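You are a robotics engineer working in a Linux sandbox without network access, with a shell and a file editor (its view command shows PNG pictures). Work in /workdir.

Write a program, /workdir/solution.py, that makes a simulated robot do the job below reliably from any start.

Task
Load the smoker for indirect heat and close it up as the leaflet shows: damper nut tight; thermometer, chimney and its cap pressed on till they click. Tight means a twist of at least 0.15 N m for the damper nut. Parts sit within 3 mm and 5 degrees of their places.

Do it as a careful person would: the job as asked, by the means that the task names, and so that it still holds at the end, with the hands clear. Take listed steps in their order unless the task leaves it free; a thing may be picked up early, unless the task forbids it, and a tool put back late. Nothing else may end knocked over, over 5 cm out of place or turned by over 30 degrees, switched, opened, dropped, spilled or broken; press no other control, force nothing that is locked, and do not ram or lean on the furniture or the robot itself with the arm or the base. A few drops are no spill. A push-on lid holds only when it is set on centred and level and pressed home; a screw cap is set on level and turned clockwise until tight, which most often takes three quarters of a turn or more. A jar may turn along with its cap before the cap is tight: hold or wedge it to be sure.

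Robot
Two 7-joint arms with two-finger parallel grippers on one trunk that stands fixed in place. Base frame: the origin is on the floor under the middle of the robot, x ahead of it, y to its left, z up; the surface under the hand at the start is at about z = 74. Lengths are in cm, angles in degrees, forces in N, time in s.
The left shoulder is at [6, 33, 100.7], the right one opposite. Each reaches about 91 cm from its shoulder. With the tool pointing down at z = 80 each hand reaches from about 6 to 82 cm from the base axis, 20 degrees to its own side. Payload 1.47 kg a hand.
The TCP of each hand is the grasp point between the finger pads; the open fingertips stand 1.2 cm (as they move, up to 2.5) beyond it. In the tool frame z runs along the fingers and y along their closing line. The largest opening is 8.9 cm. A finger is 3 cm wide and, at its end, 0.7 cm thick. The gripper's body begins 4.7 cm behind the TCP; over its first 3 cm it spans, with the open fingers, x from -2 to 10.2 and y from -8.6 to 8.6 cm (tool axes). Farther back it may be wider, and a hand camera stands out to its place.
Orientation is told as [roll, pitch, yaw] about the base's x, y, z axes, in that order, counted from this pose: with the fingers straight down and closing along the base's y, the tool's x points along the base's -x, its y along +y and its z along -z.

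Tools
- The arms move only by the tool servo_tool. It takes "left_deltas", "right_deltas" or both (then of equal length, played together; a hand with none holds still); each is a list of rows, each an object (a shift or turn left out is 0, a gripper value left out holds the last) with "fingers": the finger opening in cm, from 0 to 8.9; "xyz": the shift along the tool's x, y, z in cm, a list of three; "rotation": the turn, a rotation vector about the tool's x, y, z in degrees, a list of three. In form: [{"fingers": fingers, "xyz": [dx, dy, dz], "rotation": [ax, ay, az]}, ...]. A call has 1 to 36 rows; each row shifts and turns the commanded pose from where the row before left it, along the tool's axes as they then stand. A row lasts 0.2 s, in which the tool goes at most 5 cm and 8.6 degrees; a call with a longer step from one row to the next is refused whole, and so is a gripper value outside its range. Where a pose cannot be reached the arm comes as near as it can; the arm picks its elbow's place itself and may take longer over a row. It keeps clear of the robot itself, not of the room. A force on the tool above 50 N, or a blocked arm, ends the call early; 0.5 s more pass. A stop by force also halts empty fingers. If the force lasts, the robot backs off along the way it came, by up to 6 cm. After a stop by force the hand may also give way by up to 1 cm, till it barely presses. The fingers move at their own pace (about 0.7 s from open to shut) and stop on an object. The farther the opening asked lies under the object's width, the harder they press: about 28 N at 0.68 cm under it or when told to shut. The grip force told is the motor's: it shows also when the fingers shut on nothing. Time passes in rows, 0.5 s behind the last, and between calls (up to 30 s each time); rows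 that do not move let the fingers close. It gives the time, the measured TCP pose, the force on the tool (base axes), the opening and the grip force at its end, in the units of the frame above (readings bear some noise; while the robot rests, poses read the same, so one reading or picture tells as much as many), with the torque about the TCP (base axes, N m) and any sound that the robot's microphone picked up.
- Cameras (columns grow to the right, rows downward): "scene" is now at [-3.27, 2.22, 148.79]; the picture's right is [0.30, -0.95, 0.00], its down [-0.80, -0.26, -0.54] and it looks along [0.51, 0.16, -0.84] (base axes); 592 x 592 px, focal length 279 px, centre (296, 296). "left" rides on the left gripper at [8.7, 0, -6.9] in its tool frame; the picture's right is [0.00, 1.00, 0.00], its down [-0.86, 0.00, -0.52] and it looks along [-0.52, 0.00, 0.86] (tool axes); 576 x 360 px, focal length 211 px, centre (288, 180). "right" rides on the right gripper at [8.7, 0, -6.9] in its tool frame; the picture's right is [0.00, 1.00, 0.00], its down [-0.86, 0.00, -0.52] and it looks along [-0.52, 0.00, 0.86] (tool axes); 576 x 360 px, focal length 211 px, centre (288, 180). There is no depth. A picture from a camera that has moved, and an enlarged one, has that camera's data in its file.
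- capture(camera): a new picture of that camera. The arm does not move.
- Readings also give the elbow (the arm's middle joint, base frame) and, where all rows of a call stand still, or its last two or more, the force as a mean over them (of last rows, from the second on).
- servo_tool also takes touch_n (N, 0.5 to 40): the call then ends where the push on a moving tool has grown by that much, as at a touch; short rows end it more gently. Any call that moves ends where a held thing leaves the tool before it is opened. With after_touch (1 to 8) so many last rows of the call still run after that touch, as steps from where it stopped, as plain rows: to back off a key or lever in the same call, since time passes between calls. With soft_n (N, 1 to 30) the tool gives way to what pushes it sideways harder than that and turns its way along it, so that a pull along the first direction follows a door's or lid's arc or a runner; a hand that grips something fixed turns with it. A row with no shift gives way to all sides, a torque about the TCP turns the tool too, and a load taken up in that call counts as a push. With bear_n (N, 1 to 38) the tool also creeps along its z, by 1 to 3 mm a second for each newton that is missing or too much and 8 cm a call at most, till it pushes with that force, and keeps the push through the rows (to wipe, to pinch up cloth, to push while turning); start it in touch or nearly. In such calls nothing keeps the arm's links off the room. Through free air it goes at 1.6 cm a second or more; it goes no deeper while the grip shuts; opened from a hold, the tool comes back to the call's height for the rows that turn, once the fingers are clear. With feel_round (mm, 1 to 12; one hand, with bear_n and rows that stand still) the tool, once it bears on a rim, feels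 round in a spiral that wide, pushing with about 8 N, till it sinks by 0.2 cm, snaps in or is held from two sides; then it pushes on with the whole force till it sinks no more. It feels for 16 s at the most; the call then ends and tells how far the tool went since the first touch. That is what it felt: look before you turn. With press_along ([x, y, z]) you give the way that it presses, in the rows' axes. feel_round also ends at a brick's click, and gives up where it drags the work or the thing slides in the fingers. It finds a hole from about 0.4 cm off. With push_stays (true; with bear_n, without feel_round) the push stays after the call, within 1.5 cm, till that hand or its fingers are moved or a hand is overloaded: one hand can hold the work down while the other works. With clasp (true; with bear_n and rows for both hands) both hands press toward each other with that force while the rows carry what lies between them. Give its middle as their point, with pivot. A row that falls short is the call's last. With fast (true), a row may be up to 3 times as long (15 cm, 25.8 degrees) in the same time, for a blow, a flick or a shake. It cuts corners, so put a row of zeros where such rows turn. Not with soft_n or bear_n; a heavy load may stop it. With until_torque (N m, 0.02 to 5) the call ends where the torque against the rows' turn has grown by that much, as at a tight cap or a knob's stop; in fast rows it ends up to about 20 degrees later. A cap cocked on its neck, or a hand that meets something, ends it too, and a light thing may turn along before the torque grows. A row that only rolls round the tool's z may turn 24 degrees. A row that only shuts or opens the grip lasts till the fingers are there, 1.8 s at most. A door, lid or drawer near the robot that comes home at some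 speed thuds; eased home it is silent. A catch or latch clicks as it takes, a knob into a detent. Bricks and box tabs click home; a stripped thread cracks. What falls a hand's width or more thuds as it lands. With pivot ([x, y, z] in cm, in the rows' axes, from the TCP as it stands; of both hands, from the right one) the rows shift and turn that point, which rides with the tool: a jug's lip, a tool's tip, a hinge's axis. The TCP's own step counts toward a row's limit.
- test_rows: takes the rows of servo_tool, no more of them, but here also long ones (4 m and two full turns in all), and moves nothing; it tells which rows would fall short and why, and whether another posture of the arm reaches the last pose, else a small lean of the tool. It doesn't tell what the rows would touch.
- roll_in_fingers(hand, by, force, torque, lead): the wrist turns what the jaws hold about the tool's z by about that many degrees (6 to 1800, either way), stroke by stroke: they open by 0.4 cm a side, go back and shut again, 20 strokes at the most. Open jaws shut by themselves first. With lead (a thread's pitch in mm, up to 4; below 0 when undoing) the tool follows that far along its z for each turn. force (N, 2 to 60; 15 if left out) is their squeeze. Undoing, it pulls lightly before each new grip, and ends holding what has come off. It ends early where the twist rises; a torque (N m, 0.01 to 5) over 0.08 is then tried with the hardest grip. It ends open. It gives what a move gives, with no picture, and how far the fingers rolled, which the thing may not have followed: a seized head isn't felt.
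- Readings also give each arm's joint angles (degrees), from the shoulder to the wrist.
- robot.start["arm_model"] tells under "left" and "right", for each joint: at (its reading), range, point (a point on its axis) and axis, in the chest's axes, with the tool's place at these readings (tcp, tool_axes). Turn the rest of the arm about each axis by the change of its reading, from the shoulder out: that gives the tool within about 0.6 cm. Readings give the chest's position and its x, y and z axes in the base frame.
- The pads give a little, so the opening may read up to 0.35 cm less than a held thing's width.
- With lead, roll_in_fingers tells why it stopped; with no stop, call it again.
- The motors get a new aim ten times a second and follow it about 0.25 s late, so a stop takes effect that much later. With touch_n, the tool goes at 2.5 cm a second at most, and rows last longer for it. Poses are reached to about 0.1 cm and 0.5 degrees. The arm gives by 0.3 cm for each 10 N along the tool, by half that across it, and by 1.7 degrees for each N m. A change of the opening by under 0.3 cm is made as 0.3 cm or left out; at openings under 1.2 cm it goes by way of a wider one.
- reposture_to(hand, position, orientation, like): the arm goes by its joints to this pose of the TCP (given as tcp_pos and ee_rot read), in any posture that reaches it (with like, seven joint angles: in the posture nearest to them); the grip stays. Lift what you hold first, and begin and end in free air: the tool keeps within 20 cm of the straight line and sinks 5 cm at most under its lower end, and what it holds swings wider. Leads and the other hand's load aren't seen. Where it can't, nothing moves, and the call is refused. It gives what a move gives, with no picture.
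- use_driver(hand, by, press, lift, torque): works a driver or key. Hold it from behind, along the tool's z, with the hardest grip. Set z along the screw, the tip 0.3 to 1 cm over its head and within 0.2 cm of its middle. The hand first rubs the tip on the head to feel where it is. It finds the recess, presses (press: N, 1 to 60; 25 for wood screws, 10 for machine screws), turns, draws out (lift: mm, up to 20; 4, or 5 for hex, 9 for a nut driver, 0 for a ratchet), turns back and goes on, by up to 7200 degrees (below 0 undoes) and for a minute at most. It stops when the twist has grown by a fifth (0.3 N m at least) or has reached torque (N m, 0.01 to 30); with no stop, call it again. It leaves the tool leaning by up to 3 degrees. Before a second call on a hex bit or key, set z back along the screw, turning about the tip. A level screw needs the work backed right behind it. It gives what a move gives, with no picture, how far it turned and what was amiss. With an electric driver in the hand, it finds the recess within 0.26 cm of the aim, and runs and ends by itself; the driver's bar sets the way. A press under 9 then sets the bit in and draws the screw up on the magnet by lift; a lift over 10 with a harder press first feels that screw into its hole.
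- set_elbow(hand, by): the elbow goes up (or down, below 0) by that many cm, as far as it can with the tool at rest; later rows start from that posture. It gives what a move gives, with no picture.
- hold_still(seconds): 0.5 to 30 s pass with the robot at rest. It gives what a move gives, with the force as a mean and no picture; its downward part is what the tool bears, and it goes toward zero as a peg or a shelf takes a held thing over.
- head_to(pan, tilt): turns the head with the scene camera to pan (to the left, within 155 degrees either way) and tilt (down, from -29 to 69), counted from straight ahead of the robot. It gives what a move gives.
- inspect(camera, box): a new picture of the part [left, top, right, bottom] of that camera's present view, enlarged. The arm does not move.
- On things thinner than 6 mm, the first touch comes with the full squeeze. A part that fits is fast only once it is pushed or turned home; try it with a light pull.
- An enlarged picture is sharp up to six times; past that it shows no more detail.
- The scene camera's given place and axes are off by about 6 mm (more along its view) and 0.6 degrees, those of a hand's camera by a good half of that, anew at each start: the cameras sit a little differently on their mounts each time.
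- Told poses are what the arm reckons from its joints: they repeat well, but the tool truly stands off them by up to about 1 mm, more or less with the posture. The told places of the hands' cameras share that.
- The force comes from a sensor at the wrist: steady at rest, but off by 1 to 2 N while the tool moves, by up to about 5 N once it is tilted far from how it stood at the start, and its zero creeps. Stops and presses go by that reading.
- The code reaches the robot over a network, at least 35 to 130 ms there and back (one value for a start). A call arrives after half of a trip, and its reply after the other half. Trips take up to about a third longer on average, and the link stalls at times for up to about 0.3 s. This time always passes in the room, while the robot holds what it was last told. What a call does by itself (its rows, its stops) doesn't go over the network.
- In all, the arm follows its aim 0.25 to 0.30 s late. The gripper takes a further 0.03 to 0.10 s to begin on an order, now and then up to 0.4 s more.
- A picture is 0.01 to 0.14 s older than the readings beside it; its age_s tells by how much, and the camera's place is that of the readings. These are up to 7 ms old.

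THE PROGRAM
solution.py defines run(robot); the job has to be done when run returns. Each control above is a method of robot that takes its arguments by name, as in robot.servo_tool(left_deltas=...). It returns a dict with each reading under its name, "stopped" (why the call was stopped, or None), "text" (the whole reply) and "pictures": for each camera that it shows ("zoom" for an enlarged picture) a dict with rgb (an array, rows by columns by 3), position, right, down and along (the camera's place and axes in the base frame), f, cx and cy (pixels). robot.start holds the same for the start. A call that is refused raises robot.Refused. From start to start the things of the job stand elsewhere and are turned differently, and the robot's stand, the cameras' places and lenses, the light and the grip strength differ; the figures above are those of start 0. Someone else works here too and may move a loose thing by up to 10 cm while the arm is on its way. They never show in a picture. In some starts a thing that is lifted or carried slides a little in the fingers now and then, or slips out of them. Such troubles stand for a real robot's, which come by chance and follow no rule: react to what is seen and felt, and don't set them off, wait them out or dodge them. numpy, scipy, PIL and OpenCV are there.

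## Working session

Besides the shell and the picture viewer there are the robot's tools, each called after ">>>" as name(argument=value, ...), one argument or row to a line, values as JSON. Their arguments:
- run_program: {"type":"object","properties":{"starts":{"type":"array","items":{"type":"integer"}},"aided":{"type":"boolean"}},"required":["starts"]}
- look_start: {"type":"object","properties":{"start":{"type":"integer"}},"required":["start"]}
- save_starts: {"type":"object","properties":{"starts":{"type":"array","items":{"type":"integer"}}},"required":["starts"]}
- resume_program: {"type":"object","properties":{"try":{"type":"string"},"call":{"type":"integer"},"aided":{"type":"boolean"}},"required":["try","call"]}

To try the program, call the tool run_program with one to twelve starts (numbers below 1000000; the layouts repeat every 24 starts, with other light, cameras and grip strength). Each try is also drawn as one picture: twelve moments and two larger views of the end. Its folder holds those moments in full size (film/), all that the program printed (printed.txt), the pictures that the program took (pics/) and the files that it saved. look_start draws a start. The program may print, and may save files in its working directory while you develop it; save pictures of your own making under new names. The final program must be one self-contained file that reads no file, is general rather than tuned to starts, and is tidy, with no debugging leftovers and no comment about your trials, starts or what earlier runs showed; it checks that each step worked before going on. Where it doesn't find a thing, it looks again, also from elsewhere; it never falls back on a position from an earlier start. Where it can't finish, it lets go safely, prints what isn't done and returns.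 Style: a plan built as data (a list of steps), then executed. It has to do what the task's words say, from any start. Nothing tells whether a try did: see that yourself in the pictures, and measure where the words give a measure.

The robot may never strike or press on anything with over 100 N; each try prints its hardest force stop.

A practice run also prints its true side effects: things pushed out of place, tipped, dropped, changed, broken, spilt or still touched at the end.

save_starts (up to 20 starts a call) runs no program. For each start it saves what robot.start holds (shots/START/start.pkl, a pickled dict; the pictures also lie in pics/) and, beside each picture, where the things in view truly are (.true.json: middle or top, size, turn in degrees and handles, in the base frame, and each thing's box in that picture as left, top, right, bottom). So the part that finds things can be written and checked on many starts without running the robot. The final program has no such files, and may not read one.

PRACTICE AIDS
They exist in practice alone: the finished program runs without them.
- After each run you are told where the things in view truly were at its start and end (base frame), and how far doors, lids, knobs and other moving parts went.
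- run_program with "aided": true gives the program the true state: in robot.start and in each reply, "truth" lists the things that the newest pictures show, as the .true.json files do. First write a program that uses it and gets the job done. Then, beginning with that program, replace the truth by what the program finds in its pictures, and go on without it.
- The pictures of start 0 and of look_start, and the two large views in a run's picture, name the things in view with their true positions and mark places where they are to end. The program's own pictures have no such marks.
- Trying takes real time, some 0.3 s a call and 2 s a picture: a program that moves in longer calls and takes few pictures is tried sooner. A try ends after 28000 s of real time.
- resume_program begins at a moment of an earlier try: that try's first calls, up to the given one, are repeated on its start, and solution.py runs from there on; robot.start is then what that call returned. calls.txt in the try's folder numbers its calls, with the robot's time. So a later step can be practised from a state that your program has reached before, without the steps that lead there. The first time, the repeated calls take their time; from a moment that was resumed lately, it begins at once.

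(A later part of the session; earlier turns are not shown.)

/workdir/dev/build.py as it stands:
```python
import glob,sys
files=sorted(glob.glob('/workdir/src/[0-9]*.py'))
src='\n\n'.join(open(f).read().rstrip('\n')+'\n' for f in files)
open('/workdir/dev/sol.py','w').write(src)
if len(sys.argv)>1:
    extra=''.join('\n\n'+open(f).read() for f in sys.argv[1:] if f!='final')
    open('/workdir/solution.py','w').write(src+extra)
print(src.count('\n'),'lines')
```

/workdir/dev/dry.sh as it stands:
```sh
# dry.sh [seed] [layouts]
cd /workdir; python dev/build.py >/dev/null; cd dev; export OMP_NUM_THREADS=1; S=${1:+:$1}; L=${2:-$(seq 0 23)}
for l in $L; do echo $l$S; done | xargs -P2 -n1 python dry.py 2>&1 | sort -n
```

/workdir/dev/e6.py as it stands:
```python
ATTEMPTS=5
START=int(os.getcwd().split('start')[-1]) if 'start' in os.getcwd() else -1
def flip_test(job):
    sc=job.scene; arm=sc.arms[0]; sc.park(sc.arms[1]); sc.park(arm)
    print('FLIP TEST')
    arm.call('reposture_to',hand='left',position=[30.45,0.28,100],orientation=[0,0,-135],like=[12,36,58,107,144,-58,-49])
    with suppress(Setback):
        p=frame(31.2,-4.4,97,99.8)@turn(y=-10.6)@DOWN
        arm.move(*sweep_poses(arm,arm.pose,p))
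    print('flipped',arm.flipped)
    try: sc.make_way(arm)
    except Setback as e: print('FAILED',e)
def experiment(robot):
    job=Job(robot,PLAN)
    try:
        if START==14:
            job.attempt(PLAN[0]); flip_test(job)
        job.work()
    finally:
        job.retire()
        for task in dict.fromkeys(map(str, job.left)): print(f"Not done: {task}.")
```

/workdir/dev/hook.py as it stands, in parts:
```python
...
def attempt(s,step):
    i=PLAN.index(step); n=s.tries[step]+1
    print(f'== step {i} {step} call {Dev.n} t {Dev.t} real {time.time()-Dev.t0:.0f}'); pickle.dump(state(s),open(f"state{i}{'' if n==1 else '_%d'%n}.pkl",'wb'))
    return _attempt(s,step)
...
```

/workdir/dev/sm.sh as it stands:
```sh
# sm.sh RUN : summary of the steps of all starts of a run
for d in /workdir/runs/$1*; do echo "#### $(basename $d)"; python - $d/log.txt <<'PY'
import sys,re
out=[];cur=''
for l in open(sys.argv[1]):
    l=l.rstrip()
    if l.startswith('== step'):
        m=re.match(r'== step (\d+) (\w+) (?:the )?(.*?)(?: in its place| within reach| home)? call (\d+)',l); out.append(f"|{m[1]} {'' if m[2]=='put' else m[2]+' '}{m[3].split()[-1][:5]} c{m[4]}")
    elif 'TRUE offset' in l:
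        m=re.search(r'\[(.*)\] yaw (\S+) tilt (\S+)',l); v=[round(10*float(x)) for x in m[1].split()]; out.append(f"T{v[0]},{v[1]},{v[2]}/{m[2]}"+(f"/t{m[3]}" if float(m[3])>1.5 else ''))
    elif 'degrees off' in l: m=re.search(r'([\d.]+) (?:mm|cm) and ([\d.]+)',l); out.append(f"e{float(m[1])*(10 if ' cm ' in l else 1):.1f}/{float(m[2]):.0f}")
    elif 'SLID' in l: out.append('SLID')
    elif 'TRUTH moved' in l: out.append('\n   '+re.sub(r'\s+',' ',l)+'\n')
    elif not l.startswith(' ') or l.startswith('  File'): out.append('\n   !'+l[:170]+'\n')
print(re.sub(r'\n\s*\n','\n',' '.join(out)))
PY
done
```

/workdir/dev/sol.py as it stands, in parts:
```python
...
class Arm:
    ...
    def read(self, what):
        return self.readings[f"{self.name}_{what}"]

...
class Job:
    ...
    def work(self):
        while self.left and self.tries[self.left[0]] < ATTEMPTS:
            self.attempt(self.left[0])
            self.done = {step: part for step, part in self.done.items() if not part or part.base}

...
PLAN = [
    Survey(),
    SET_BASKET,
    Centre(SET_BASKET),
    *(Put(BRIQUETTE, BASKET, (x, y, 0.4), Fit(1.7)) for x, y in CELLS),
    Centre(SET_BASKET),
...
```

```bash
cd /workdir/dev; python - <<'EOF'
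s=open('e6.py').read()
s=s.replace('''        if START==14:
            job.attempt(PLAN[0]); flip_test(job)
        job.work()
''','''        job.work()
        if START==14: flip_test(job)
''')
open('e6.py','w').write(s)
EOF
python build.py hook.py e6.py; (sleep 5; sh dry.sh 1 > /tmp/dry1.txt 2>&1 &)
```

```text
2622 lines
```

>>> run_program(
  starts=[14,16,17,19],
  aided=true,
)

```text
start 14: the program ran to its end; ended at 1390 s after 910 calls; force stops 7, the hardest at 55 N; side effects: none; picture: runs/033_start14/film.png
truly, at the start (base frame, cm): smoker firebox middle [67.9, 10.2, 80.1], turned -89.0 degrees; charcoal basket middle [42.9, 49.0, 77.0], turned 16.0 degrees; charcoal briquette middle [39.7, 30.1, 75.4], turned -58.0 degrees; charcoal briquette middle [48.0, 9.8, 75.4], turned 80.0 degrees; charcoal briquette middle [39.9, 21.7, 75.4], turned -96.0 degrees; charcoal briquette middle [47.1, 36.3, 75.4], turned -92.0 degrees; charcoal briquette middle [48.0, 29.4, 75.4], turned -93.0 degrees; charcoal briquette middle [49.0, 21.0, 75.4], turned 114.0 degrees; hickory stick middle [40.4, 11.2, 75.2], turned 3.0 degrees; hickory stick middle [54.0, -1.0, 75.2], turned 14.0 degrees; heat baffle middle [47.3, -4.8, 77.2], turned 0.0 degrees; drip pan middle [41.7, -24.3, 76.1], turned -5.0 degrees; cooking grate middle [60.3, -21.8, 75.9], turned -90.0 degrees; peppered brisket piece middle [40.9, -1.8, 76.0], turned -3.0 degrees; smoker lid middle [61.0, 43.8, 79.2], turned -90.0 degrees; vent damper middle [83.3, 2.3, 74.4], turned -72.0 degrees
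truly, at the end (base frame, cm): smoker firebox middle [63.5, 9.8, 80.1], turned -83.0 degrees; charcoal basket middle [62.9, 19.3, 79.9], turned 96.0 degrees; charcoal briquette middle [57.7, 21.3, 78.7], turned -85.0 degrees; charcoal briquette middle [58.3, 16.2, 78.7], turned -83.0 degrees; charcoal briquette middle [67.7, 22.4, 78.7], turned -85.0 degrees; charcoal briquette middle [62.7, 21.9, 78.7], turned -174.0 degrees; charcoal briquette middle [68.2, 17.3, 78.7], turned -83.0 degrees; charcoal briquette middle [63.3, 16.7, 78.7], turned -173.0 degrees; hickory stick middle [62.5, 21.8, 81.3], turned 94.0 degrees; hickory stick middle [63.2, 16.7, 81.3], turned -84.0 degrees; heat baffle middle [63.5, 12.2, 80.1], turned 97.0 degrees; drip pan middle [64.5, 5.1, 79.0], turned -83.0 degrees; cooking grate middle [63.3, 12.3, 85.7], turned -83.0 degrees; peppered brisket piece middle [64.2, 5.3, 86.3], turned 98.0 degrees; smoker lid middle [61.0, 43.8, 79.2], turned -90.0 degrees; grease cup middle [65.2, -4.0, 80.4], turned 154.0 degrees

start 16: the program ran to its end; ended at 1347 s after 908 calls; force stops 0; side effects: none; picture: runs/033_start16/film.png
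truly, at the start (base frame, cm): smoker firebox middle [52.6, 15.2, 80.1], turned -86.0 degrees; charcoal basket middle [33.6, 55.5, 77.0], turned -175.0 degrees; charcoal briquette middle [30.4, 43.2, 75.4], turned -91.0 degrees; charcoal briquette middle [27.6, 32.5, 75.4], turned -91.0 degrees; charcoal briquette middle [29.0, 26.2, 75.4], turned -106.0 degrees; charcoal briquette middle [39.6, 40.8, 75.4], turned -97.0 degrees; charcoal briquette middle [36.5, 33.7, 75.4], turned -63.0 degrees; charcoal briquette middle [37.1, 26.5, 75.4], turned -90.0 degrees; hickory stick middle [28.8, 16.9, 75.2], turned -11.0 degrees; hickory stick middle [35.8, 18.1, 75.2], turned 17.0 degrees; heat baffle middle [38.2, 0.2, 77.2], turned 2.0 degrees; drip pan middle [34.0, -18.5, 76.1], turned -5.0 degrees; cooking grate middle [50.7, -17.4, 75.9], turned -90.0 degrees; peppered brisket piece middle [28.7, 3.4, 76.0], turned 13.0 degrees; smoker lid middle [54.7, 49.4, 79.2], turned -96.0 degrees; vent damper middle [68.8, 7.4, 74.4], turned -102.0 degrees
truly, at the end (base frame, cm): smoker firebox middle [48.7, 15.1, 80.1], turned -86.0 degrees; smoker lid middle [48.6, 17.6, 90.7], turned -86.0 degrees; vent damper middle [48.0, 25.0, 92.1], turned -85.0 degrees; grease cup middle [49.9, 1.2, 80.4], turned 43.0 degrees; damper nut middle [68.1, 2.6, 74.8], turned -59.0 degrees; lid thermometer middle [71.2, 11.7, 75.2], turned 147.0 degrees; chimney pipe middle [72.6, 32.7, 75.9], turned 21.0 degrees; chimney cap middle [67.4, -8.6, 76.6], turned -53.0 degrees; white lead middle [50.0, -54.7, 74.3]; black lead middle [50.0, -42.5, 74.3]

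start 17: the program ran to its end; ended at 1811 s after 1076 calls; force stops 0; side effects: none; picture: runs/033_start17/film.png
truly, at the start (base frame, cm): smoker firebox middle [50.7, 14.8, 80.1], turned -89.0 degrees; charcoal basket middle [32.1, 55.9, 77.0], turned 5.0 degrees; charcoal briquette middle [28.3, 43.0, 75.4], turned -36.0 degrees; charcoal briquette middle [28.6, 35.8, 75.4], turned -88.0 degrees; charcoal briquette middle [30.1, 24.9, 75.4], turned -76.0 degrees; charcoal briquette middle [37.6, 36.9, 75.4], turned -68.0 degrees; charcoal briquette middle [49.5, 43.4, 75.4], turned 155.0 degrees; charcoal briquette middle [37.1, 26.5, 75.4], turned -90.0 degrees; hickory stick middle [28.5, 15.4, 75.2], turned -2.0 degrees; hickory stick middle [37.5, 16.4, 75.2], turned 7.0 degrees; heat baffle middle [37.3, 0.2, 77.2], turned 0.0 degrees; drip pan middle [33.2, -17.9, 76.1], turned -3.0 degrees; cooking grate middle [50.3, -16.8, 75.9], turned -90.0 degrees; peppered brisket piece middle [29.9, 2.8, 76.0], turned -14.0 degrees; smoker lid middle [53.9, 60.2, 79.2], turned -3.0 degrees; vent damper middle [76.8, -28.5, 74.4], turned -63.0 degrees
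truly, at the end (base frame, cm): smoker firebox middle [50.7, 14.8, 80.1], turned -89.0 degrees; smoker lid middle [50.5, 17.1, 90.7], turned -89.0 degrees; vent damper middle [50.3, 24.7, 92.1], turned 1.0 degrees; grease cup middle [51.0, 1.0, 80.4], turned -100.0 degrees; damper nut middle [50.3, 24.6, 93.3], turned 170.0 degrees; lid thermometer middle [46.5, 10.4, 93.5], turned 160.0 degrees; chimney pipe middle [54.7, 8.4, 94.3], turned -118.0 degrees; chimney cap middle [54.7, 8.4, 97.8], turned 115.0 degrees; white lead middle [50.0, -54.7, 74.3]; black lead middle [50.0, -42.5, 74.3]

start 19: the program ran to its end; ended at 2258 s after 1415 calls; force stops 0; side effects: none; picture: runs/033_start19/film.png
truly, at the start (base frame, cm): smoker firebox middle [63.7, 0.9, 80.1], turned -7.0 degrees; charcoal basket middle [31.9, 39.3, 77.0], turned -8.0 degrees; charcoal briquette middle [29.2, 23.4, 75.4], turned 29.0 degrees; charcoal briquette middle [28.3, 15.2, 75.4], turned -68.0 degrees; charcoal briquette middle [41.3, 1.5, 75.4], turned -75.0 degrees; charcoal briquette middle [37.3, 26.3, 75.4], turned -179.0 degrees; charcoal briquette middle [36.3, 19.6, 75.4], turned -79.0 degrees; charcoal briquette middle [36.6, 11.7, 75.4], turned -101.0 degrees; hickory stick middle [28.6, 0.6, 75.2], turned -14.0 degrees; hickory stick middle [35.5, 2.1, 75.2], turned 2.0 degrees; heat baffle middle [36.2, -14.9, 77.2], turned -1.0 degrees; drip pan middle [32.7, -33.8, 76.1], turned 9.0 degrees; cooking grate middle [50.4, -28.0, 75.9], turned 88.0 degrees; peppered brisket piece middle [28.9, -14.8, 76.0], turned 174.0 degrees; smoker lid middle [51.0, 33.8, 79.2], turned -90.0 degrees; vent damper middle [79.0, -32.5, 74.4], turned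 36.0 degrees
truly, at the end (base frame, cm): smoker firebox middle [60.3, 1.3, 80.1], turned -4.0 degrees; smoker lid middle [57.9, 1.5, 90.7], turned -3.0 degrees; vent damper middle [50.4, 2.0, 92.1], turned -3.0 degrees; damper nut middle [50.4, 1.9, 93.3], turned 10.0 degrees; lid thermometer middle [64.2, -3.1, 93.5], turned -37.0 degrees; chimney pipe middle [66.9, 4.9, 94.3], turned -139.0 degrees; chimney cap middle [66.9, 4.9, 97.8], turned -25.0 degrees; black lead middle [50.0, -57.5, 74.3]
```

```bash
cd /workdir; sh dev/sm.sh 033 | cut -c1-1500; cut -c1-400 /tmp/dry1.txt | grep -E "Trying|LEFT|Error"
```

```text
#### 033_start14
|0 find parts c0 |1 baske c42 e0.6/0 T0,0,0/0 |2 centre baske c77 |3 briqu c77 SLID 
    TRUTH moved smoker firebox [67.9 10.2 80.1] -> [64.8 10.3 80.1] tilt 0 call 112
    TRUTH moved charcoal basket [67.7 19.7 79.9] -> [65. 19.8 79.9] tilt 0 call 112
    TRUTH moved smoker firebox [64.8 10.3 80.1] -> [64. 10.3 80.1] tilt 0 call 113
    TRUTH moved charcoal basket [65. 19.8 79.9] -> [64.3 19.8 79.9] tilt 0 call 113
   !Trying to put the briquette in its place: the left arm did not get there: it fell short.
 |3 briqu c115 e3.2/1 T3,-2,0/0 
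    TRUTH moved charcoal briquette [69.1 22.2 78.7] -> [69.3 22.5 78.7] tilt 0 call 172
 e0.7/0 T0,0,0/-1 |4 briqu c183 e2.9/0 T-1,-3,0/0 
    TRUTH moved charcoal briquette [58.9 22.4 78.7] -> [59.3 22.3 78.7] tilt 0 call 225
 e0.8/0 T0,1,0/0 |5 briqu c236 e1.9/0 T1,-1,0/0 
    TRUTH moved charcoal briquette [64.2 22.3 78.7] -> [64.2 22.7 78.7] tilt 0 call 279
 e2.9/0 T-3,0,0/0 e0.5/0 T0,0,0/0 |6 briqu c307 e1.0/1 T1,0,0/1 |7 briqu c344 e0.3/0 T1,-1,0/0 |8 briqu c378 e1.3/3 T1,-1,0/2 e1.5/0 T0,1,0/0 |9 centre baske c431 
    TRUTH moved charcoal basket [64.3 19.8 79.9] -> [63.9 19.8 79.9] tilt 0 call 439
    TRUTH moved charcoal briquette [59.3 22.3 78.7] -> [58.9 22.3 78.7] tilt 0 call 439
    TRUTH moved charcoal briquette [69.3 22.5 78.7] -> [68.9 22.6 78.7] tilt 0 call 439
 |10 stick c448 e2.5/0 T1,-2,0/0 
   !Trying to put the hickory stick in its place: the hickory stick is off its place.
 |10 stick c485 e1.6/2 T0,-2,0/-2 |11 stick c521 e1.5/0 T1,0,0/0 |12 pan c547 e1.2/0 T0,-1,0/0 |13 centre pan c595 |14 baffl c595 e0.3/0 T0,-1,0/0 |15 cup c627 e1.0/0 |16 grate c664 e0.4/0 T-1,-1,0/0 |17 brisk c700 e1.3/0 T1,-1,0/0 |18 bring dampe c737 SLID 
    TRUTH moved smoker firebox [64. 10.3 80.1] -> [61.2 10.4 80.1] tilt 0 call 752
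    TRUTH moved charcoal basket [63.9 19.8 79.9] -> [61.4 19.9 79.9] tilt 0 call 752
    TRUTH moved charcoal briquette [58.9 22.3 78.7] -> [56.4 22.4 78.7] tilt 0 call 752
    TRUTH moved charcoal briquette [59.2 17. 78.7] -> [56.5 17.2 78.7] tilt 0 call 752
    TRUTH moved charcoal briquette [64.2 22.4 78.7] -> [66.5 22.6 78.7] tilt 0 call 752
    TRUTH moved charcoal briquette [64.4 17.1 78.7] -> [61.4 22.5 78.7] tilt 0 call 752
    TRUTH moved charcoal briquette [69.3 17.2 78.7] -> [66.5 17.4 78.7] tilt 0 call 752
    TRUTH moved charcoal briquette [68.9 22.6 78.7] -> [61.6 17.3 78.7] tilt 0 call 752
    TRUTH moved hickory stick [63.7 22.4 81.3] -> [61.3 22.5 81.3] tilt 0 call 752
    TRUTH moved hickory stick [64. 17.1 81.3] -> [61.5 17.2 81.3] tilt 0 call 752
    TRUTH moved heat baffle [63.9 12.6 80.1] -> [61.3 12.7 80.1] tilt 0 call 752
    TRUTH moved drip pan [64. 5.4 79. ] -> [61.6 5.6 79. ] tilt 0 call 752
    TRUTH moved cooking grate [63.9 12.7 85.7] -> [61.2 12.8 85.7] tilt 0 call 752
    TRUTH moved peppered brisket piece [64. 5.3 86.3] -> [61.4 5.7 86.3] tilt 0 call 752
    TRUTH moved smoker firebox [61.2 10.4 80.1] -> [60.2 10.4 80.1] tilt 0 call 753
    TRUTH moved charcoal basket [61.4 19.9 79.9] -> [60.6 19.9 79.9] tilt 0 call 753
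    TRUTH moved charcoal briquette [56.4 22.4 78.7] -> [55.6 22.4 78.7] tilt 0 call 753
    TRUTH moved charcoal briquette [56.5 17.2 78.7] -> [55.7 17.2 78.7] tilt 0 call 753
    TRUTH moved charcoal briquette [66.5 22.6 78.7] -> [65.7 22.6 78.7] tilt 0 call 753
    TRUTH moved charcoal briquette [61.4 22.5 78.7] -> [60.6 22.5 78.7] tilt 0 call 753
    TRUTH moved charcoal briquette [66.5 17.4 78.7] -> [65.7 17.4 78.7] tilt 0 call 753
    TRUTH moved charcoal briquette [61.6 17.3 78.7] -> [60.7 17.3 78.7] tilt 0 call 753
    TRUTH moved hickory stick [61.3 22.5 81.3] -> [60.4 22.5 81.3] tilt 0 call 753
    TRUTH moved hickory stick [61.5 17.2 81.3] -> [60.7 17.2 81.3] tilt 0 call 753
    TRUTH moved heat baffle [61.3 12.7 80.1] -> [60.4 12.8 80.1] tilt 0 call 753
    TRUTH moved drip pan [61.6 5.6 79. ] -> [60.8 5.6 79. ] tilt 0 call 753
    TRUTH moved cooking grate [61.2 12.8 85.7] -> [60.3 12.9 85.7] tilt 0 call 753
    TRUTH moved peppered brisket piece [61.4 5.7 86.3] -> [60.6 5.8 86.3] tilt 0 call 753
   !Trying to bring the vent damper within reach: the left arm did not get there: it fell short.
 |18 bring dampe c755 
    TRUTH moved vent damper [83.3 2.3 74.4] -> [80.7 0. 74.4] tilt 0 call 774
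    TRUTH moved vent damper [80.7 0. 74.4] -> [79.9 -0.7 74.4] tilt 0 call 775
 |19 bring nut c788 |20 bring therm c788 |21 bring pipe c788 |22 bring cap c788 |23 push back c788 SLID SLID 
    TRUTH moved smoker firebox [60.2 10.4 80.1] -> [61.1 10.3 80.1] tilt 0 call 814
    TRUTH moved charcoal basket [60.6 19.9 79.9] -> [61.3 19.8 79.9] tilt 0 call 814
    TRUTH moved charcoal briquette [55.6 22.4 78.7] -> [56.2 22.2 78.7] tilt 0 call 814
    TRUTH moved charcoal briquette [55.7 17.2 78.7] -> [56.4 17. 78.7] tilt 0 call 814
    TRUTH moved charcoal briquette [65.7 22.6 78.7] -> [66.3 22.5 78.7] tilt 0 call 814
    TRUTH moved charcoal briquette [60.6 22.5 78.7] -> [61.2 22.3 78.7] tilt 0 call 814
    TRUTH moved charcoal briquette [65.7 17.4 78.7] -> [66.4 17.4 78.7] tilt 0 call 814
    TRUTH moved charcoal briquette [60.7 17.3 78.7] -> [61.4 17.1 78.7] tilt 0 call 814
    TRUTH moved hickory stick [60.4 22.5 81.3] -> [61.1 22.3 81.3] tilt 0 call 814
    TRUTH moved hickory stick [60.7 17.2 81.3] -> [61.4 17.1 81.3] tilt 0 call 814
    TRUTH moved heat baffle [60.4 12.8 80.1] -> [61.2 12.6 80.1] tilt 0 call 814
    TRUTH moved drip pan [60.8 5.6 79. ] -> [61.7 5.4 79. ] tilt 0 call 814
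    TRUTH moved cooking grate [60.3 12.9 85.7] -> [61.1 12.7 85.7] tilt 0 call 814
    TRUTH moved peppered brisket piece [60.6 5.8 86.3] -> [61.5 5.7 86.3] tilt 0 call 814
 SLID 
    TRUTH moved smoker firebox [61.1 10.3 80.1] -> [62. 10.1 80.1] tilt 0 call 831
    TRUTH moved charcoal basket [61.3 19.8 79.9] -> [62.1 19.6 79.9] tilt 0 call 831
    TRUTH moved charcoal briquette [56.2 22.2 78.7] -> [57. 22. 78.7] tilt 0 call 831
    TRUTH moved charcoal briquette [56.4 17. 78.7] -> [57.2 16.8 78.7] tilt 0 call 831
    TRUTH moved charcoal briquette [66.3 22.5 78.7] -> [67.1 22.4 78.7] tilt 0 call 831
    TRUTH moved charcoal briquette [61.2 22.3 78.7] -> [62. 22.2 78.7] tilt 0 call 831
    TRUTH moved charcoal briquette [66.4 17.4 78.7] -> [67.2 17.3 78.7] tilt 0 call 831
    TRUTH moved charcoal briquette [61.4 17.1 78.7] -> [62.3 17. 78.7] tilt 0 call 831
    TRUTH moved hickory stick [61.1 22.3 81.3] -> [61.8 22.2 81.3] tilt 0 call 831
    TRUTH moved hickory stick [61.4 17.1 81.3] -> [62.2 17. 81.3] tilt 0 call 831
    TRUTH moved heat baffle [61.2 12.6 80.1] -> [62.1 12.5 80.1] tilt 0 call 831
    TRUTH moved drip pan [61.7 5.4 79. ] -> [62.7 5.3 79. ] tilt 0 call 831
    TRUTH moved cooking grate [61.1 12.7 85.7] -> [61.9 12.6 85.7] tilt 0 call 831
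    TRUTH moved peppered brisket piece [61.5 5.7 86.3] -> [62.4 5.6 86.3] tilt 0 call 831
   !Trying to push the firebox back: it does not slide.
 |23 push back c840 SLID 
    TRUTH moved smoker firebox [62. 10.1 80.1] -> [62.5 10. 80.1] tilt 0 call 847
    TRUTH moved charcoal briquette [57.2 16.8 78.7] -> [57.6 16.6 78.7] tilt 0 call 847
    TRUTH moved heat baffle [62.1 12.5 80.1] -> [62.5 12.4 80.1] tilt 0 call 847
    TRUTH moved drip pan [62.7 5.3 79. ] -> [63.3 5.2 79. ] tilt 0 call 847
    TRUTH moved cooking grate [61.9 12.6 85.7] -> [62.3 12.5 85.7] tilt 0 call 847
    TRUTH moved peppered brisket piece [62.4 5.6 86.3] -> [62.9 5.5 86.3] tilt 0 call 847
 SLID 
    TRUTH moved smoker firebox [62.5 10. 80.1] -> [63.5 9.8 80.1] tilt 0 call 863
    TRUTH moved charcoal basket [62.1 19.6 79.9] -> [62.9 19.3 79.9] tilt 0 call 863
    TRUTH moved charcoal briquette [57. 22. 78.7] -> [57.7 21.3 78.7] tilt 0 call 863
    TRUTH moved charcoal briquette [57.6 16.6 78.7] -> [58.3 16.2 78.7] tilt 0 call 863
    TRUTH moved charcoal briquette [67.1 22.4 78.7] -> [67.7 22.4 78.7] tilt 0 call 863
    TRUTH moved charcoal briquette [62. 22.2 78.7] -> [62.7 21.9 78.7] tilt 0 call 863
    TRUTH moved charcoal briquette [67.2 17.3 78.7] -> [68.2 17.3 78.7] tilt 0 call 863
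    TRUTH moved charcoal briquette [62.3 17. 78.7] -> [63.3 16.7 78.7] tilt 0 call 863
    TRUTH moved hickory stick [61.8 22.2 81.3] -> [62.5 21.8 81.3] tilt 0 call 863
    TRUTH moved hickory stick [62.2 17. 81.3] -> [63.2 16.7 81.3] tilt 0 call 863
    TRUTH moved heat baffle [62.5 12.4 80.1] -> [63.4 12.2 80.1] tilt 0 call 863
    TRUTH moved drip pan [63.3 5.2 79. ] -> [64.5 5. 79. ] tilt 0 call 863
    TRUTH moved cooking grate [62.3 12.5 85.7] -> [63.2 12.2 85.7] tilt 0 call 863
    TRUTH moved peppered brisket piece [62.9 5.5 86.3] -> [64.1 5.3 86.3] tilt 0 call 863
   !Trying to push the firebox back: the left arm did not get there: it fell short.
 |23 push back c865 
   !Trying to push the firebox back: the left arm did not get there: it fell short.
 |23 push back c867 SLID SLID 
   !Trying to push the firebox back: the left arm did not get there: it fell short.
 |23 push back c894 SLID 
   !Trying to push the firebox back: the left arm did not get there: it fell short.
   !FLIP TEST
   !flipped True
   !Not done: push the firebox back.
   !Not done: put the lid in its place.
   !Not done: put the vent damper in its place.
   !Not done: put the damper nut in its place.
   !Not done: tighten the damper nut.
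   !Not done: put the thermometer in its place.
   !Not done: press the thermometer home.
   !Not done: put the chimney pipe in its place.
   !Not done: stand the chimney pipe the right way up.
   !Not done: press the chimney pipe home.
   !Not done: put the chimney cap in its place.
   !Not done: press the chimney cap home.
   !END calls 910 t 1390.0 real 1580

#### 033_start16
|0 find parts c0 |1 baske c32 e0.3/0 T-1,0,0/0 |2 centre baske c67 |3 briqu c67 e1.4/1 T0,-1,0/0 |4 briqu c101 e3.0/1 T4,1,0/0 
    TRUTH moved charcoal briquette [46.8 26.7 78.7] -> [46.7 27.1 78.7] tilt 0 call 142
 e0.9/1 T0,-1,0/-1 |5 briqu c153 e1.4/1 T-1,1,0/1 |6 briqu c186 e1.4/1 T0,1,0/1 |7 briqu c220 SLID e1.3/0 T0,1,0/0 |8 briqu c255 
    TRUTH moved charcoal briquette [37.1 26.5 75.4] -> [37.1 27.9 75.4] tilt 0 call 261
 e6.5/6 T2,-2,0/-1 e1.9/0 T-1,-1,0/0 |9 centre baske c329 |10 stick c329 e1.5/0 T0,-1,0/0 |11 stick c355 e0.2/0 T1,0,0/0 |12 pan c381 e2.0/0 T1,3,0/1 |13 centre pan c429 |14 baffl c448 e0.6/0 T-1,1,0/0 |15 cup c480 e1.0/0 |16 grate c519 e0.0/0 T0,0,0/0 |17 brisk c550 SLID e1.0/1 T0,-1,0/1 |18 bring dampe c584 SLID 
    TRUTH moved smoker firebox [52.6 15.2 80.1] -> [50. 15.2 80.1] tilt 0 call 600
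    TRUTH moved charcoal basket [51.9 24.8 79.9] -> [49.7 24.7 79.9] tilt 0 call 600
    TRUTH moved charcoal briquette [46.6 27.1 78.7] -> [44.5 27.1 78.7] tilt 0 call 600
    TRUTH moved charcoal briquette [57.2 22.5 78.7] -> [54.9 22.4 78.7] tilt 0 call 600
    TRUTH moved charcoal briquette [56.6 27.8 78.7] -> [54.4 27.6 78.7] tilt 0 call 600
    TRUTH moved charcoal briquette [52.2 22.2 78.7] -> [49.9 22.2 78.7] tilt 0 call 600
    TRUTH moved charcoal briquette [51.8 27.5 78.7] -> [49.7 27.4 78.7] tilt 0 call 600
    TRUTH moved charcoal briquette [46.9 21.6 78.7] -> [44.7 21.9 78.7] tilt 0 call 600
    TRUTH moved hickory stick [51.6 27.4 81.3] -> [49.4 27.2 81.3] tilt 0 call 600
    TRUTH moved hickory stick [52.1 22.1 81.3] -> [49.8 22.1 81.3] tilt 0 call 600
    TRUTH moved heat baffle [52.5 17.6 80.1] -> [50.1 17.5 80.1] tilt 0 call 600
    TRUTH moved drip pan [53.2 10.3 79. ] -> [50.7 10.3 79. ] tilt 0 call 600
    TRUTH moved cooking grate [52.4 17.5 85.7] -> [49.9 17.5 85.7] tilt 0 call 600
    TRUTH moved peppered brisket piece [52.8 10.3 86.3] -> [50.4 10.5 86.3] tilt 0 call 600
    TRUTH moved smoker firebox [50. 15.2 80.1] -> [48.7 15.1 80.1] tilt 0 call 601
    TRUTH moved charcoal basket [49.7 24.7 79.9] -> [48.6 24.6 79.9] tilt 0 call 601
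    TRUTH moved charcoal briquette [44.5 27.1 78.7] -> [43.3 27. 78.7] tilt 0 call 601
    TRUTH moved charcoal briquette [54.9 22.4 78.7] -> [53.8 22.4 78.7] tilt 0 call 601
    TRUTH moved charcoal briquette [54.4 27.6 78.7] -> [53.3 27.6 78.7] tilt 0 call 601
    TRUTH moved charcoal briquette [49.9 22.2 78.7] -> [48.8 22.2 78.7] tilt 0 call 601
    TRUTH moved charcoal briquette [49.7 27.4 78.7] -> [48.5 27.3 78.7] tilt 0 call 601
    TRUTH moved charcoal briquette [44.7 21.9 78.7] -> [43.6 21.9 78.7] tilt 0 call 601
    TRUTH moved hickory stick [49.4 27.2 81.3] -> [48.3 27.2 81.3] tilt 0 call 601
    TRUTH moved hickory stick [49.8 22.1 81.3] -> [48.7 22.1 81.3] tilt 0 call 601
    TRUTH moved heat baffle [50.1 17.5 80.1] -> [48.9 17.5 80.1] tilt 0 call 601
    TRUTH moved drip pan [50.7 10.3 79. ] -> [49.6 10.3 79. ] tilt 0 call 601
    TRUTH moved cooking grate [49.9 17.5 85.7] -> [48.7 17.5 85.7] tilt 0 call 601
    TRUTH moved peppered brisket piece [50.4 10.5 86.3] -> [49.3 10.5 86.3] tilt 0 call 601
   !Trying to bring the vent damper within reach: the left arm did not get there: it fell short.
 |18 bring dampe c603 |19 bring nut c603 |20 bring therm c603 |21 bring pipe c603 |22 bring cap c603 |23 push back c603 |24 lid c603 SLID e0.5/0 T-2,1,0/0 |25 dampe c640 e0.6/0 T1,-1,0/1 |26 nut c676 
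   !Trying to put the damper nut in its place: the damper nut is not where it was.
 |26 nut c706 
   !Trying to put the damper nut in its place: the damper nut left the fingers.
 |26 nut c823 
   !Trying to put the damper nut in its place: there is no way to grip the damper nut.
 |26 nut c874 
   !Trying to put the damper nut in its place: there is no way to grip the damper nut.
 |26 nut c889 
   !Trying to put the damper nut in its place: there is no way to grip the damper nut.
   !Not done: put the damper nut in its place.
   !Not done: tighten the damper nut.
   !Not done: put the thermometer in its place.
   !Not done: press the thermometer home.
   !Not done: put the chimney pipe in its place.
   !Not done: stand the chimney pipe the right way up.
   !Not done: press the chimney pipe home.
   !Not done: put the chimney cap in its place.
   !Not done: press the chimney cap home.
   !END calls 908 t 1347.3 real 1534

#### 033_start17
|0 find parts c0 |1 baske c32 e0.4/0 T-1,-1,0/0 |2 centre baske c65 |3 briqu c65 e2.7/0 T-4,1,0/0 
    TRUTH moved charcoal briquette [55.5 27.5 78.7] -> [55.6 27.1 78.7] tilt 0 call 104
 e2.0/0 T0,2,0/0 |4 briqu c115 e1.6/0 T1,0,0/0 |5 briqu c152 e1.3/0 T-1,0,0/1 |6 briqu c186 e1.7/1 T1,2,0/1 |7 briqu c221 e0.2/1 T0,1,0/-1 |8 briqu c257 e0.5/2 T1,1,0/-1 |9 centre baske c296 |10 stick c296 e0.7/1 T1,-2,0/0 |11 stick c322 SLID e2.2/2 T2,0,0/-1 |12 pan c358 e1.6/0 T-1,-1,0/0 |13 centre pan c392 |14 baffl c392 e0.6/0 T-1,-1,0/0 |15 cup c426 e0.1/0 |16 grate c464 e0.6/0 T0,-1,0/1 |17 brisk c495 e0.5/0 T-1,-1,0/1 |18 bring dampe c527 |19 bring nut c527 |20 bring therm c527 |21 bring pipe c527 |22 bring cap c527 |23 push back c527 |24 lid c527 SLID e0.4/0 T-1,-1,0/0 |25 dampe c557 
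   !Trying to put the vent damper in its place: the vent damper left the fingers.
 |25 dampe c594 e0.4/0 T0,-1,0/0 |26 nut c639 e0.6/0 |27 tighten nut c678 |28 therm c690 e0.8/0 |29 press therm c741 |30 pipe c749 e0.5/0 |31 stand up c827 
   !The chimney cap goes 0.87 cm into the chimney pipe.
   !Trying to stand the chimney pipe the right way up: it is upside down.
 |30 pipe c883 e0.3/0 |31 stand up c955 SLID 
   !The chimney cap goes 0.76 cm into the chimney pipe.
 |32 press pipe c1007 |33 cap c1019 e0.2/0 |34 press cap c1063 
   !END calls 1076 t 1810.5 real 2184

#### 033_start19
|0 find parts c0 |1 baske c32 e0.4/0 T0,-1,0/0 |2 centre baske c66 |3 briqu c66 e1.9/1 T2,0,0/0 e1.2/2 T-1,0,0/0 |4 briqu c120 e0.4/0 T0,0,0/0 |5 briqu c162 e0.6/0 T-1,-1,0/1 |6 briqu c196 e2.3/0 T1,2,0/0 e0.3/0 T0,0,0/0 |7 briqu c250 e2.5/1 T2,0,0/1 e1.0/2 T-1,-1,0/1 |8 briqu c305 SLID e3.4/0 T0,-3,0/0 
    TRUTH moved charcoal briquette [56.2 -3.6 78.7] -> [56.2 -3.1 78.7] tilt 0 call 347
 e1.2/0 T-1,2,0/0 |9 centre baske c358 |10 stick c358 e1.3/0 T0,0,0/1 |11 stick c385 e0.4/0 T0,1,0/1 |12 pan c410 SLID e1.6/0 T-1,1,0/0 |13 centre pan c446 |14 baffl c446 e6.6/5 T7,2,0/5 
   !Trying to put the heat baffle in its place: the heat baffle is off its place.
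 |14 baffl c485 
    TRUTH moved drip pan [68.4 0.4 79. ] -> [68.9 0.3 79. ] tilt 0 call 510
 e6.6/1 T2,6,0/2 
   !Trying to put the heat baffle in its place: the heat baffle is off its place.
 |14 baffl c529 
   !Trying to put the heat baffle in its place: the heat baffle left the fingers.
 |14 baffl c610 e1.2/0 T-1,2,0/0 |4 briqu c634 e0.9/1 T0,0,0/0 |12 pan c645 e4.0/2 T3,0,0/1 |15 cup c654 SLID 
    TRUTH moved smoker firebox [63.7 0.9 80.1] -> [54.9 1.8 80.1] tilt 0 call 670
    TRUTH moved charcoal basket [54.2 2. 79.9] -> [45.9 2.6 79.9] tilt 0 call 670
    TRUTH moved charcoal briquette [51.5 2.2 78.7] -> [43.3 2.8 78.7] tilt 0 call 670
    TRUTH moved charcoal briquette [51. -2.7 78.7] -> [42.9 -2.2 78.7] tilt 0 call 670
    TRUTH moved charcoal briquette [56.2 -3.1 78.7] -> [48. -2.4 78.7] tilt 0 call 670
    TRUTH moved charcoal briquette [52.1 7.3 78.7] -> [48.9 7.3 78.7] tilt 0 call 670
    TRUTH moved charcoal briquette [56.8 1.7 78.7] -> [48.5 2.3 78.7] tilt 0 call 670
    TRUTH moved charcoal briquette [57.3 6.6 78.7] -> [43.7 7.9 78.7] tilt 0 call 670
    TRUTH moved hickory stick [51.6 2.3 81.3] -> [43.4 2.8 81.3] tilt 0 call 670
    TRUTH moved hickory stick [56.8 1.8 81.3] -> [48.4 2.5 81.3] tilt 0 call 670
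    TRUTH moved heat baffle [61.3 1.3 80.1] -> [52.6 2.1 80.1] tilt 0 call 670
    TRUTH moved drip pan [68.9 0.3 79. ] -> [60.3 1.4 79. ] tilt 0 call 670
    TRUTH moved smoker firebox [54.9 1.8 80.1] -> [53.6 1.8 80.1] tilt 0 call 671
    TRUTH moved charcoal basket [45.9 2.6 79.9] -> [44.6 2.6 79.9] tilt 0 call 671
    TRUTH moved charcoal briquette [43.3 2.8 78.7] -> [42. 2.8 78.7] tilt 0 call 671
    TRUTH moved charcoal briquette [42.9 -2.2 78.7] -> [41.6 -2.2 78.7] tilt 0 call 671
    TRUTH moved charcoal briquette [48. -2.4 78.7] -> [46.7 -2.4 78.7] tilt 0 call 671
    TRUTH moved charcoal briquette [48.9 7.3 78.7] -> [47.6 7.3 78.7] tilt 0 call 671
    TRUTH moved charcoal briquette [48.5 2.3 78.7] -> [47.2 2.4 78.7] tilt 0 call 671
    TRUTH moved charcoal briquette [43.7 7.9 78.7] -> [42.5 7.9 78.7] tilt 0 call 671
    TRUTH moved hickory stick [43.4 2.8 81.3] -> [42.2 2.8 81.3] tilt 0 call 671
    TRUTH moved hickory stick [48.4 2.5 81.3] -> [47.2 2.5 81.3] tilt 0 call 671
    TRUTH moved heat baffle [52.6 2.1 80.1] -> [51.3 2.1 80.1] tilt 0 call 671
    TRUTH moved drip pan [60.3 1.4 79. ] -> [59. 1.4 79. ] tilt 0 call 671
    TRUTH moved smoker firebox [53.6 1.8 80.1] -> [52.4 1.8 80.1] tilt 0 call 672
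    TRUTH moved charcoal basket [44.6 2.6 79.9] -> [43.5 2.6 79.9] tilt 0 call 672
    TRUTH moved charcoal briquette [42. 2.8 78.7] -> [40.9 2.7 78.7] tilt 0 call 672
    TRUTH moved charcoal briquette [41.6 -2.2 78.7] -> [40.5 -2.2 78.7] tilt 0 call 672
    TRUTH moved charcoal briquette [46.7 -2.4 78.7] -> [45.6 -2.5 78.7] tilt 0 call 672
    TRUTH moved charcoal briquette [47.6 7.3 78.7] -> [46.5 7.3 78.7] tilt 0 call 672
    TRUTH moved charcoal briquette [47.2 2.4 78.7] -> [46.1 2.3 78.7] tilt 0 call 672
    TRUTH moved charcoal briquette [42.5 7.9 78.7] -> [41.3 7.8 78.7] tilt 0 call 672
    TRUTH moved hickory stick [42.2 2.8 81.3] -> [41. 2.8 81.3] tilt 0 call 672
    TRUTH moved hickory stick [47.2 2.5 81.3] -> [46. 2.5 81.3] tilt 0 call 672
    TRUTH moved heat baffle [51.3 2.1 80.1] -> [50.1 2.1 80.1] tilt 0 call 672
    TRUTH moved drip pan [59. 1.4 79. ] -> [57.9 1.5 79. ] tilt 0 call 672
    TRUTH moved charcoal basket [43.5 2.6 79.9] -> [43.1 2.6 79.9] tilt 0 call 674
    TRUTH moved drip pan [57.9 1.5 79. ] -> [57.5 1.4 79. ] tilt 0 call 674
   !Trying to put the grease cup in its place: the left arm did not get there: it fell short.
 |15 cup c674 e1.2/0 |16 grate c731 SLID SLID e0.7/0 T-2,1,0/0 |17 brisk c792 e0.7/0 T-2,1,0/0 |18 bring dampe c826 |19 bring nut c826 |20 bring therm c826 |21 bring pipe c826 |22 bring cap c826 |23 push back c826 SLID 
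    TRUTH moved smoker firebox [52.4 1.8 80.1] -> [57.4 1.7 80.1] tilt 0 call 832
    TRUTH moved charcoal basket [43.1 2.6 79.9] -> [48.3 2.4 79.9] tilt 0 call 832
    TRUTH moved charcoal briquette [46.1 2.3 78.7] -> [45.8 2.5 78.7] tilt 0 call 832
    TRUTH moved charcoal briquette [40.5 -2.2 78.7] -> [50.6 -2.7 78.7] tilt 0 call 832
    TRUTH moved charcoal briquette [46.5 7.3 78.7] -> [51.3 7.1 78.7] tilt 0 call 832
    TRUTH moved charcoal briquette [40.9 2.7 78.7] -> [51. 2.1 78.7] tilt 0 call 832
    TRUTH moved charcoal briquette [41.3 7.8 78.7] -> [46.2 7.6 78.7] tilt 0 call 832
    TRUTH moved hickory stick [41. 2.8 81.3] -> [50.9 2.3 81.3] tilt 0 call 832
    TRUTH moved heat baffle [50.1 2.1 80.1] -> [55.1 2. 80.1] tilt 0 call 832
    TRUTH moved drip pan [57.5 1.4 79. ] -> [62.7 1.4 79. ] tilt 0 call 832
    TRUTH moved cooking grate [49.6 2.1 85.7] -> [54.8 1.9 85.7] tilt 0 call 832
    TRUTH moved peppered brisket piece [56.7 1.5 86.3] -> [61.8 1.4 86.3] tilt 0 call 832
    TRUTH moved smoker firebox [57.4 1.7 80.1] -> [60.3 1.3 80.1] tilt 0 call 833
    TRUTH moved charcoal basket [48.3 2.4 79.9] -> [51.3 1.9 79.9] tilt 0 call 833
    TRUTH moved charcoal briquette [51. 2.1 78.7] -> [48.7 2. 78.7] tilt 0 call 833
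    TRUTH moved charcoal briquette [50.6 -2.7 78.7] -> [48.4 -3. 78.7] tilt 0 call 833
    TRUTH moved charcoal briquette [45.6 -2.5 78.7] -> [53.5 -3.1 78.7] tilt 0 call 833
    TRUTH moved charcoal briquette [51.3 7.1 78.7] -> [54.2 6.6 78.7] tilt 0 call 833
    TRUTH moved charcoal briquette [45.8 2.5 78.7] -> [53.9 1.7 78.7] tilt 0 call 833
    TRUTH moved charcoal briquette [46.2 7.6 78.7] -> [49. 7.1 78.7] tilt 0 call 833
    TRUTH moved hickory stick [50.9 2.3 81.3] -> [48.8 2. 81.3] tilt 0 call 833
    TRUTH moved hickory stick [46. 2.5 81.3] -> [53.8 1.8 81.3] tilt 0 call 833
    TRUTH moved heat baffle [55.1 2. 80.1] -> [58. 1.5 80.1] tilt 0 call 833
    TRUTH moved drip pan [62.7 1.4 79. ] -> [65.7 1. 79. ] tilt 0 call 833
    TRUTH moved cooking grate [54.8 1.9 85.7] -> [57.8 1.5 85.7] tilt 0 call 833
    TRUTH moved peppered brisket piece [61.8 1.4 86.3] -> [64.7 1. 86.3] tilt 0 call 833
   !Trying to push the firebox back: the right arm did not get there: it fell short.
 |23 push back c835 |24 lid c835 e1.8/0 T0,-2,0/0 |25 dampe c876 e1.3/0 T0,1,0/0 |26 nut c920 e0.9/0 |27 tighten nut c1007 |28 therm c1019 e1.7/0 |29 press therm c1095 |30 pipe c1107 e1.8/0 |31 stand up c1150 
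   !The chimney cap goes 0.88 cm into the chimney pipe.
   !Trying to stand the chimney pipe the right way up: it is upside down.
 |30 pipe c1201 SLID SLID e0.8/0 |31 stand up c1285 
   !The chimney cap goes 0.76 cm into the chimney pipe.
 |32 press pipe c1336 |33 cap c1348 e1.1/1 |34 press cap c1404 
   !END calls 1415 t 2257.6 real 2865

20:1 19s rows 1317 STAGE stick l c2.3 t0/0; Trying to put the briquette in its place: there is no way to grip the briquette.; Trying to put the briquette in its place: there is no way to grip the briquette. LEFT 27 [array([61.,  7., 79.])]
```

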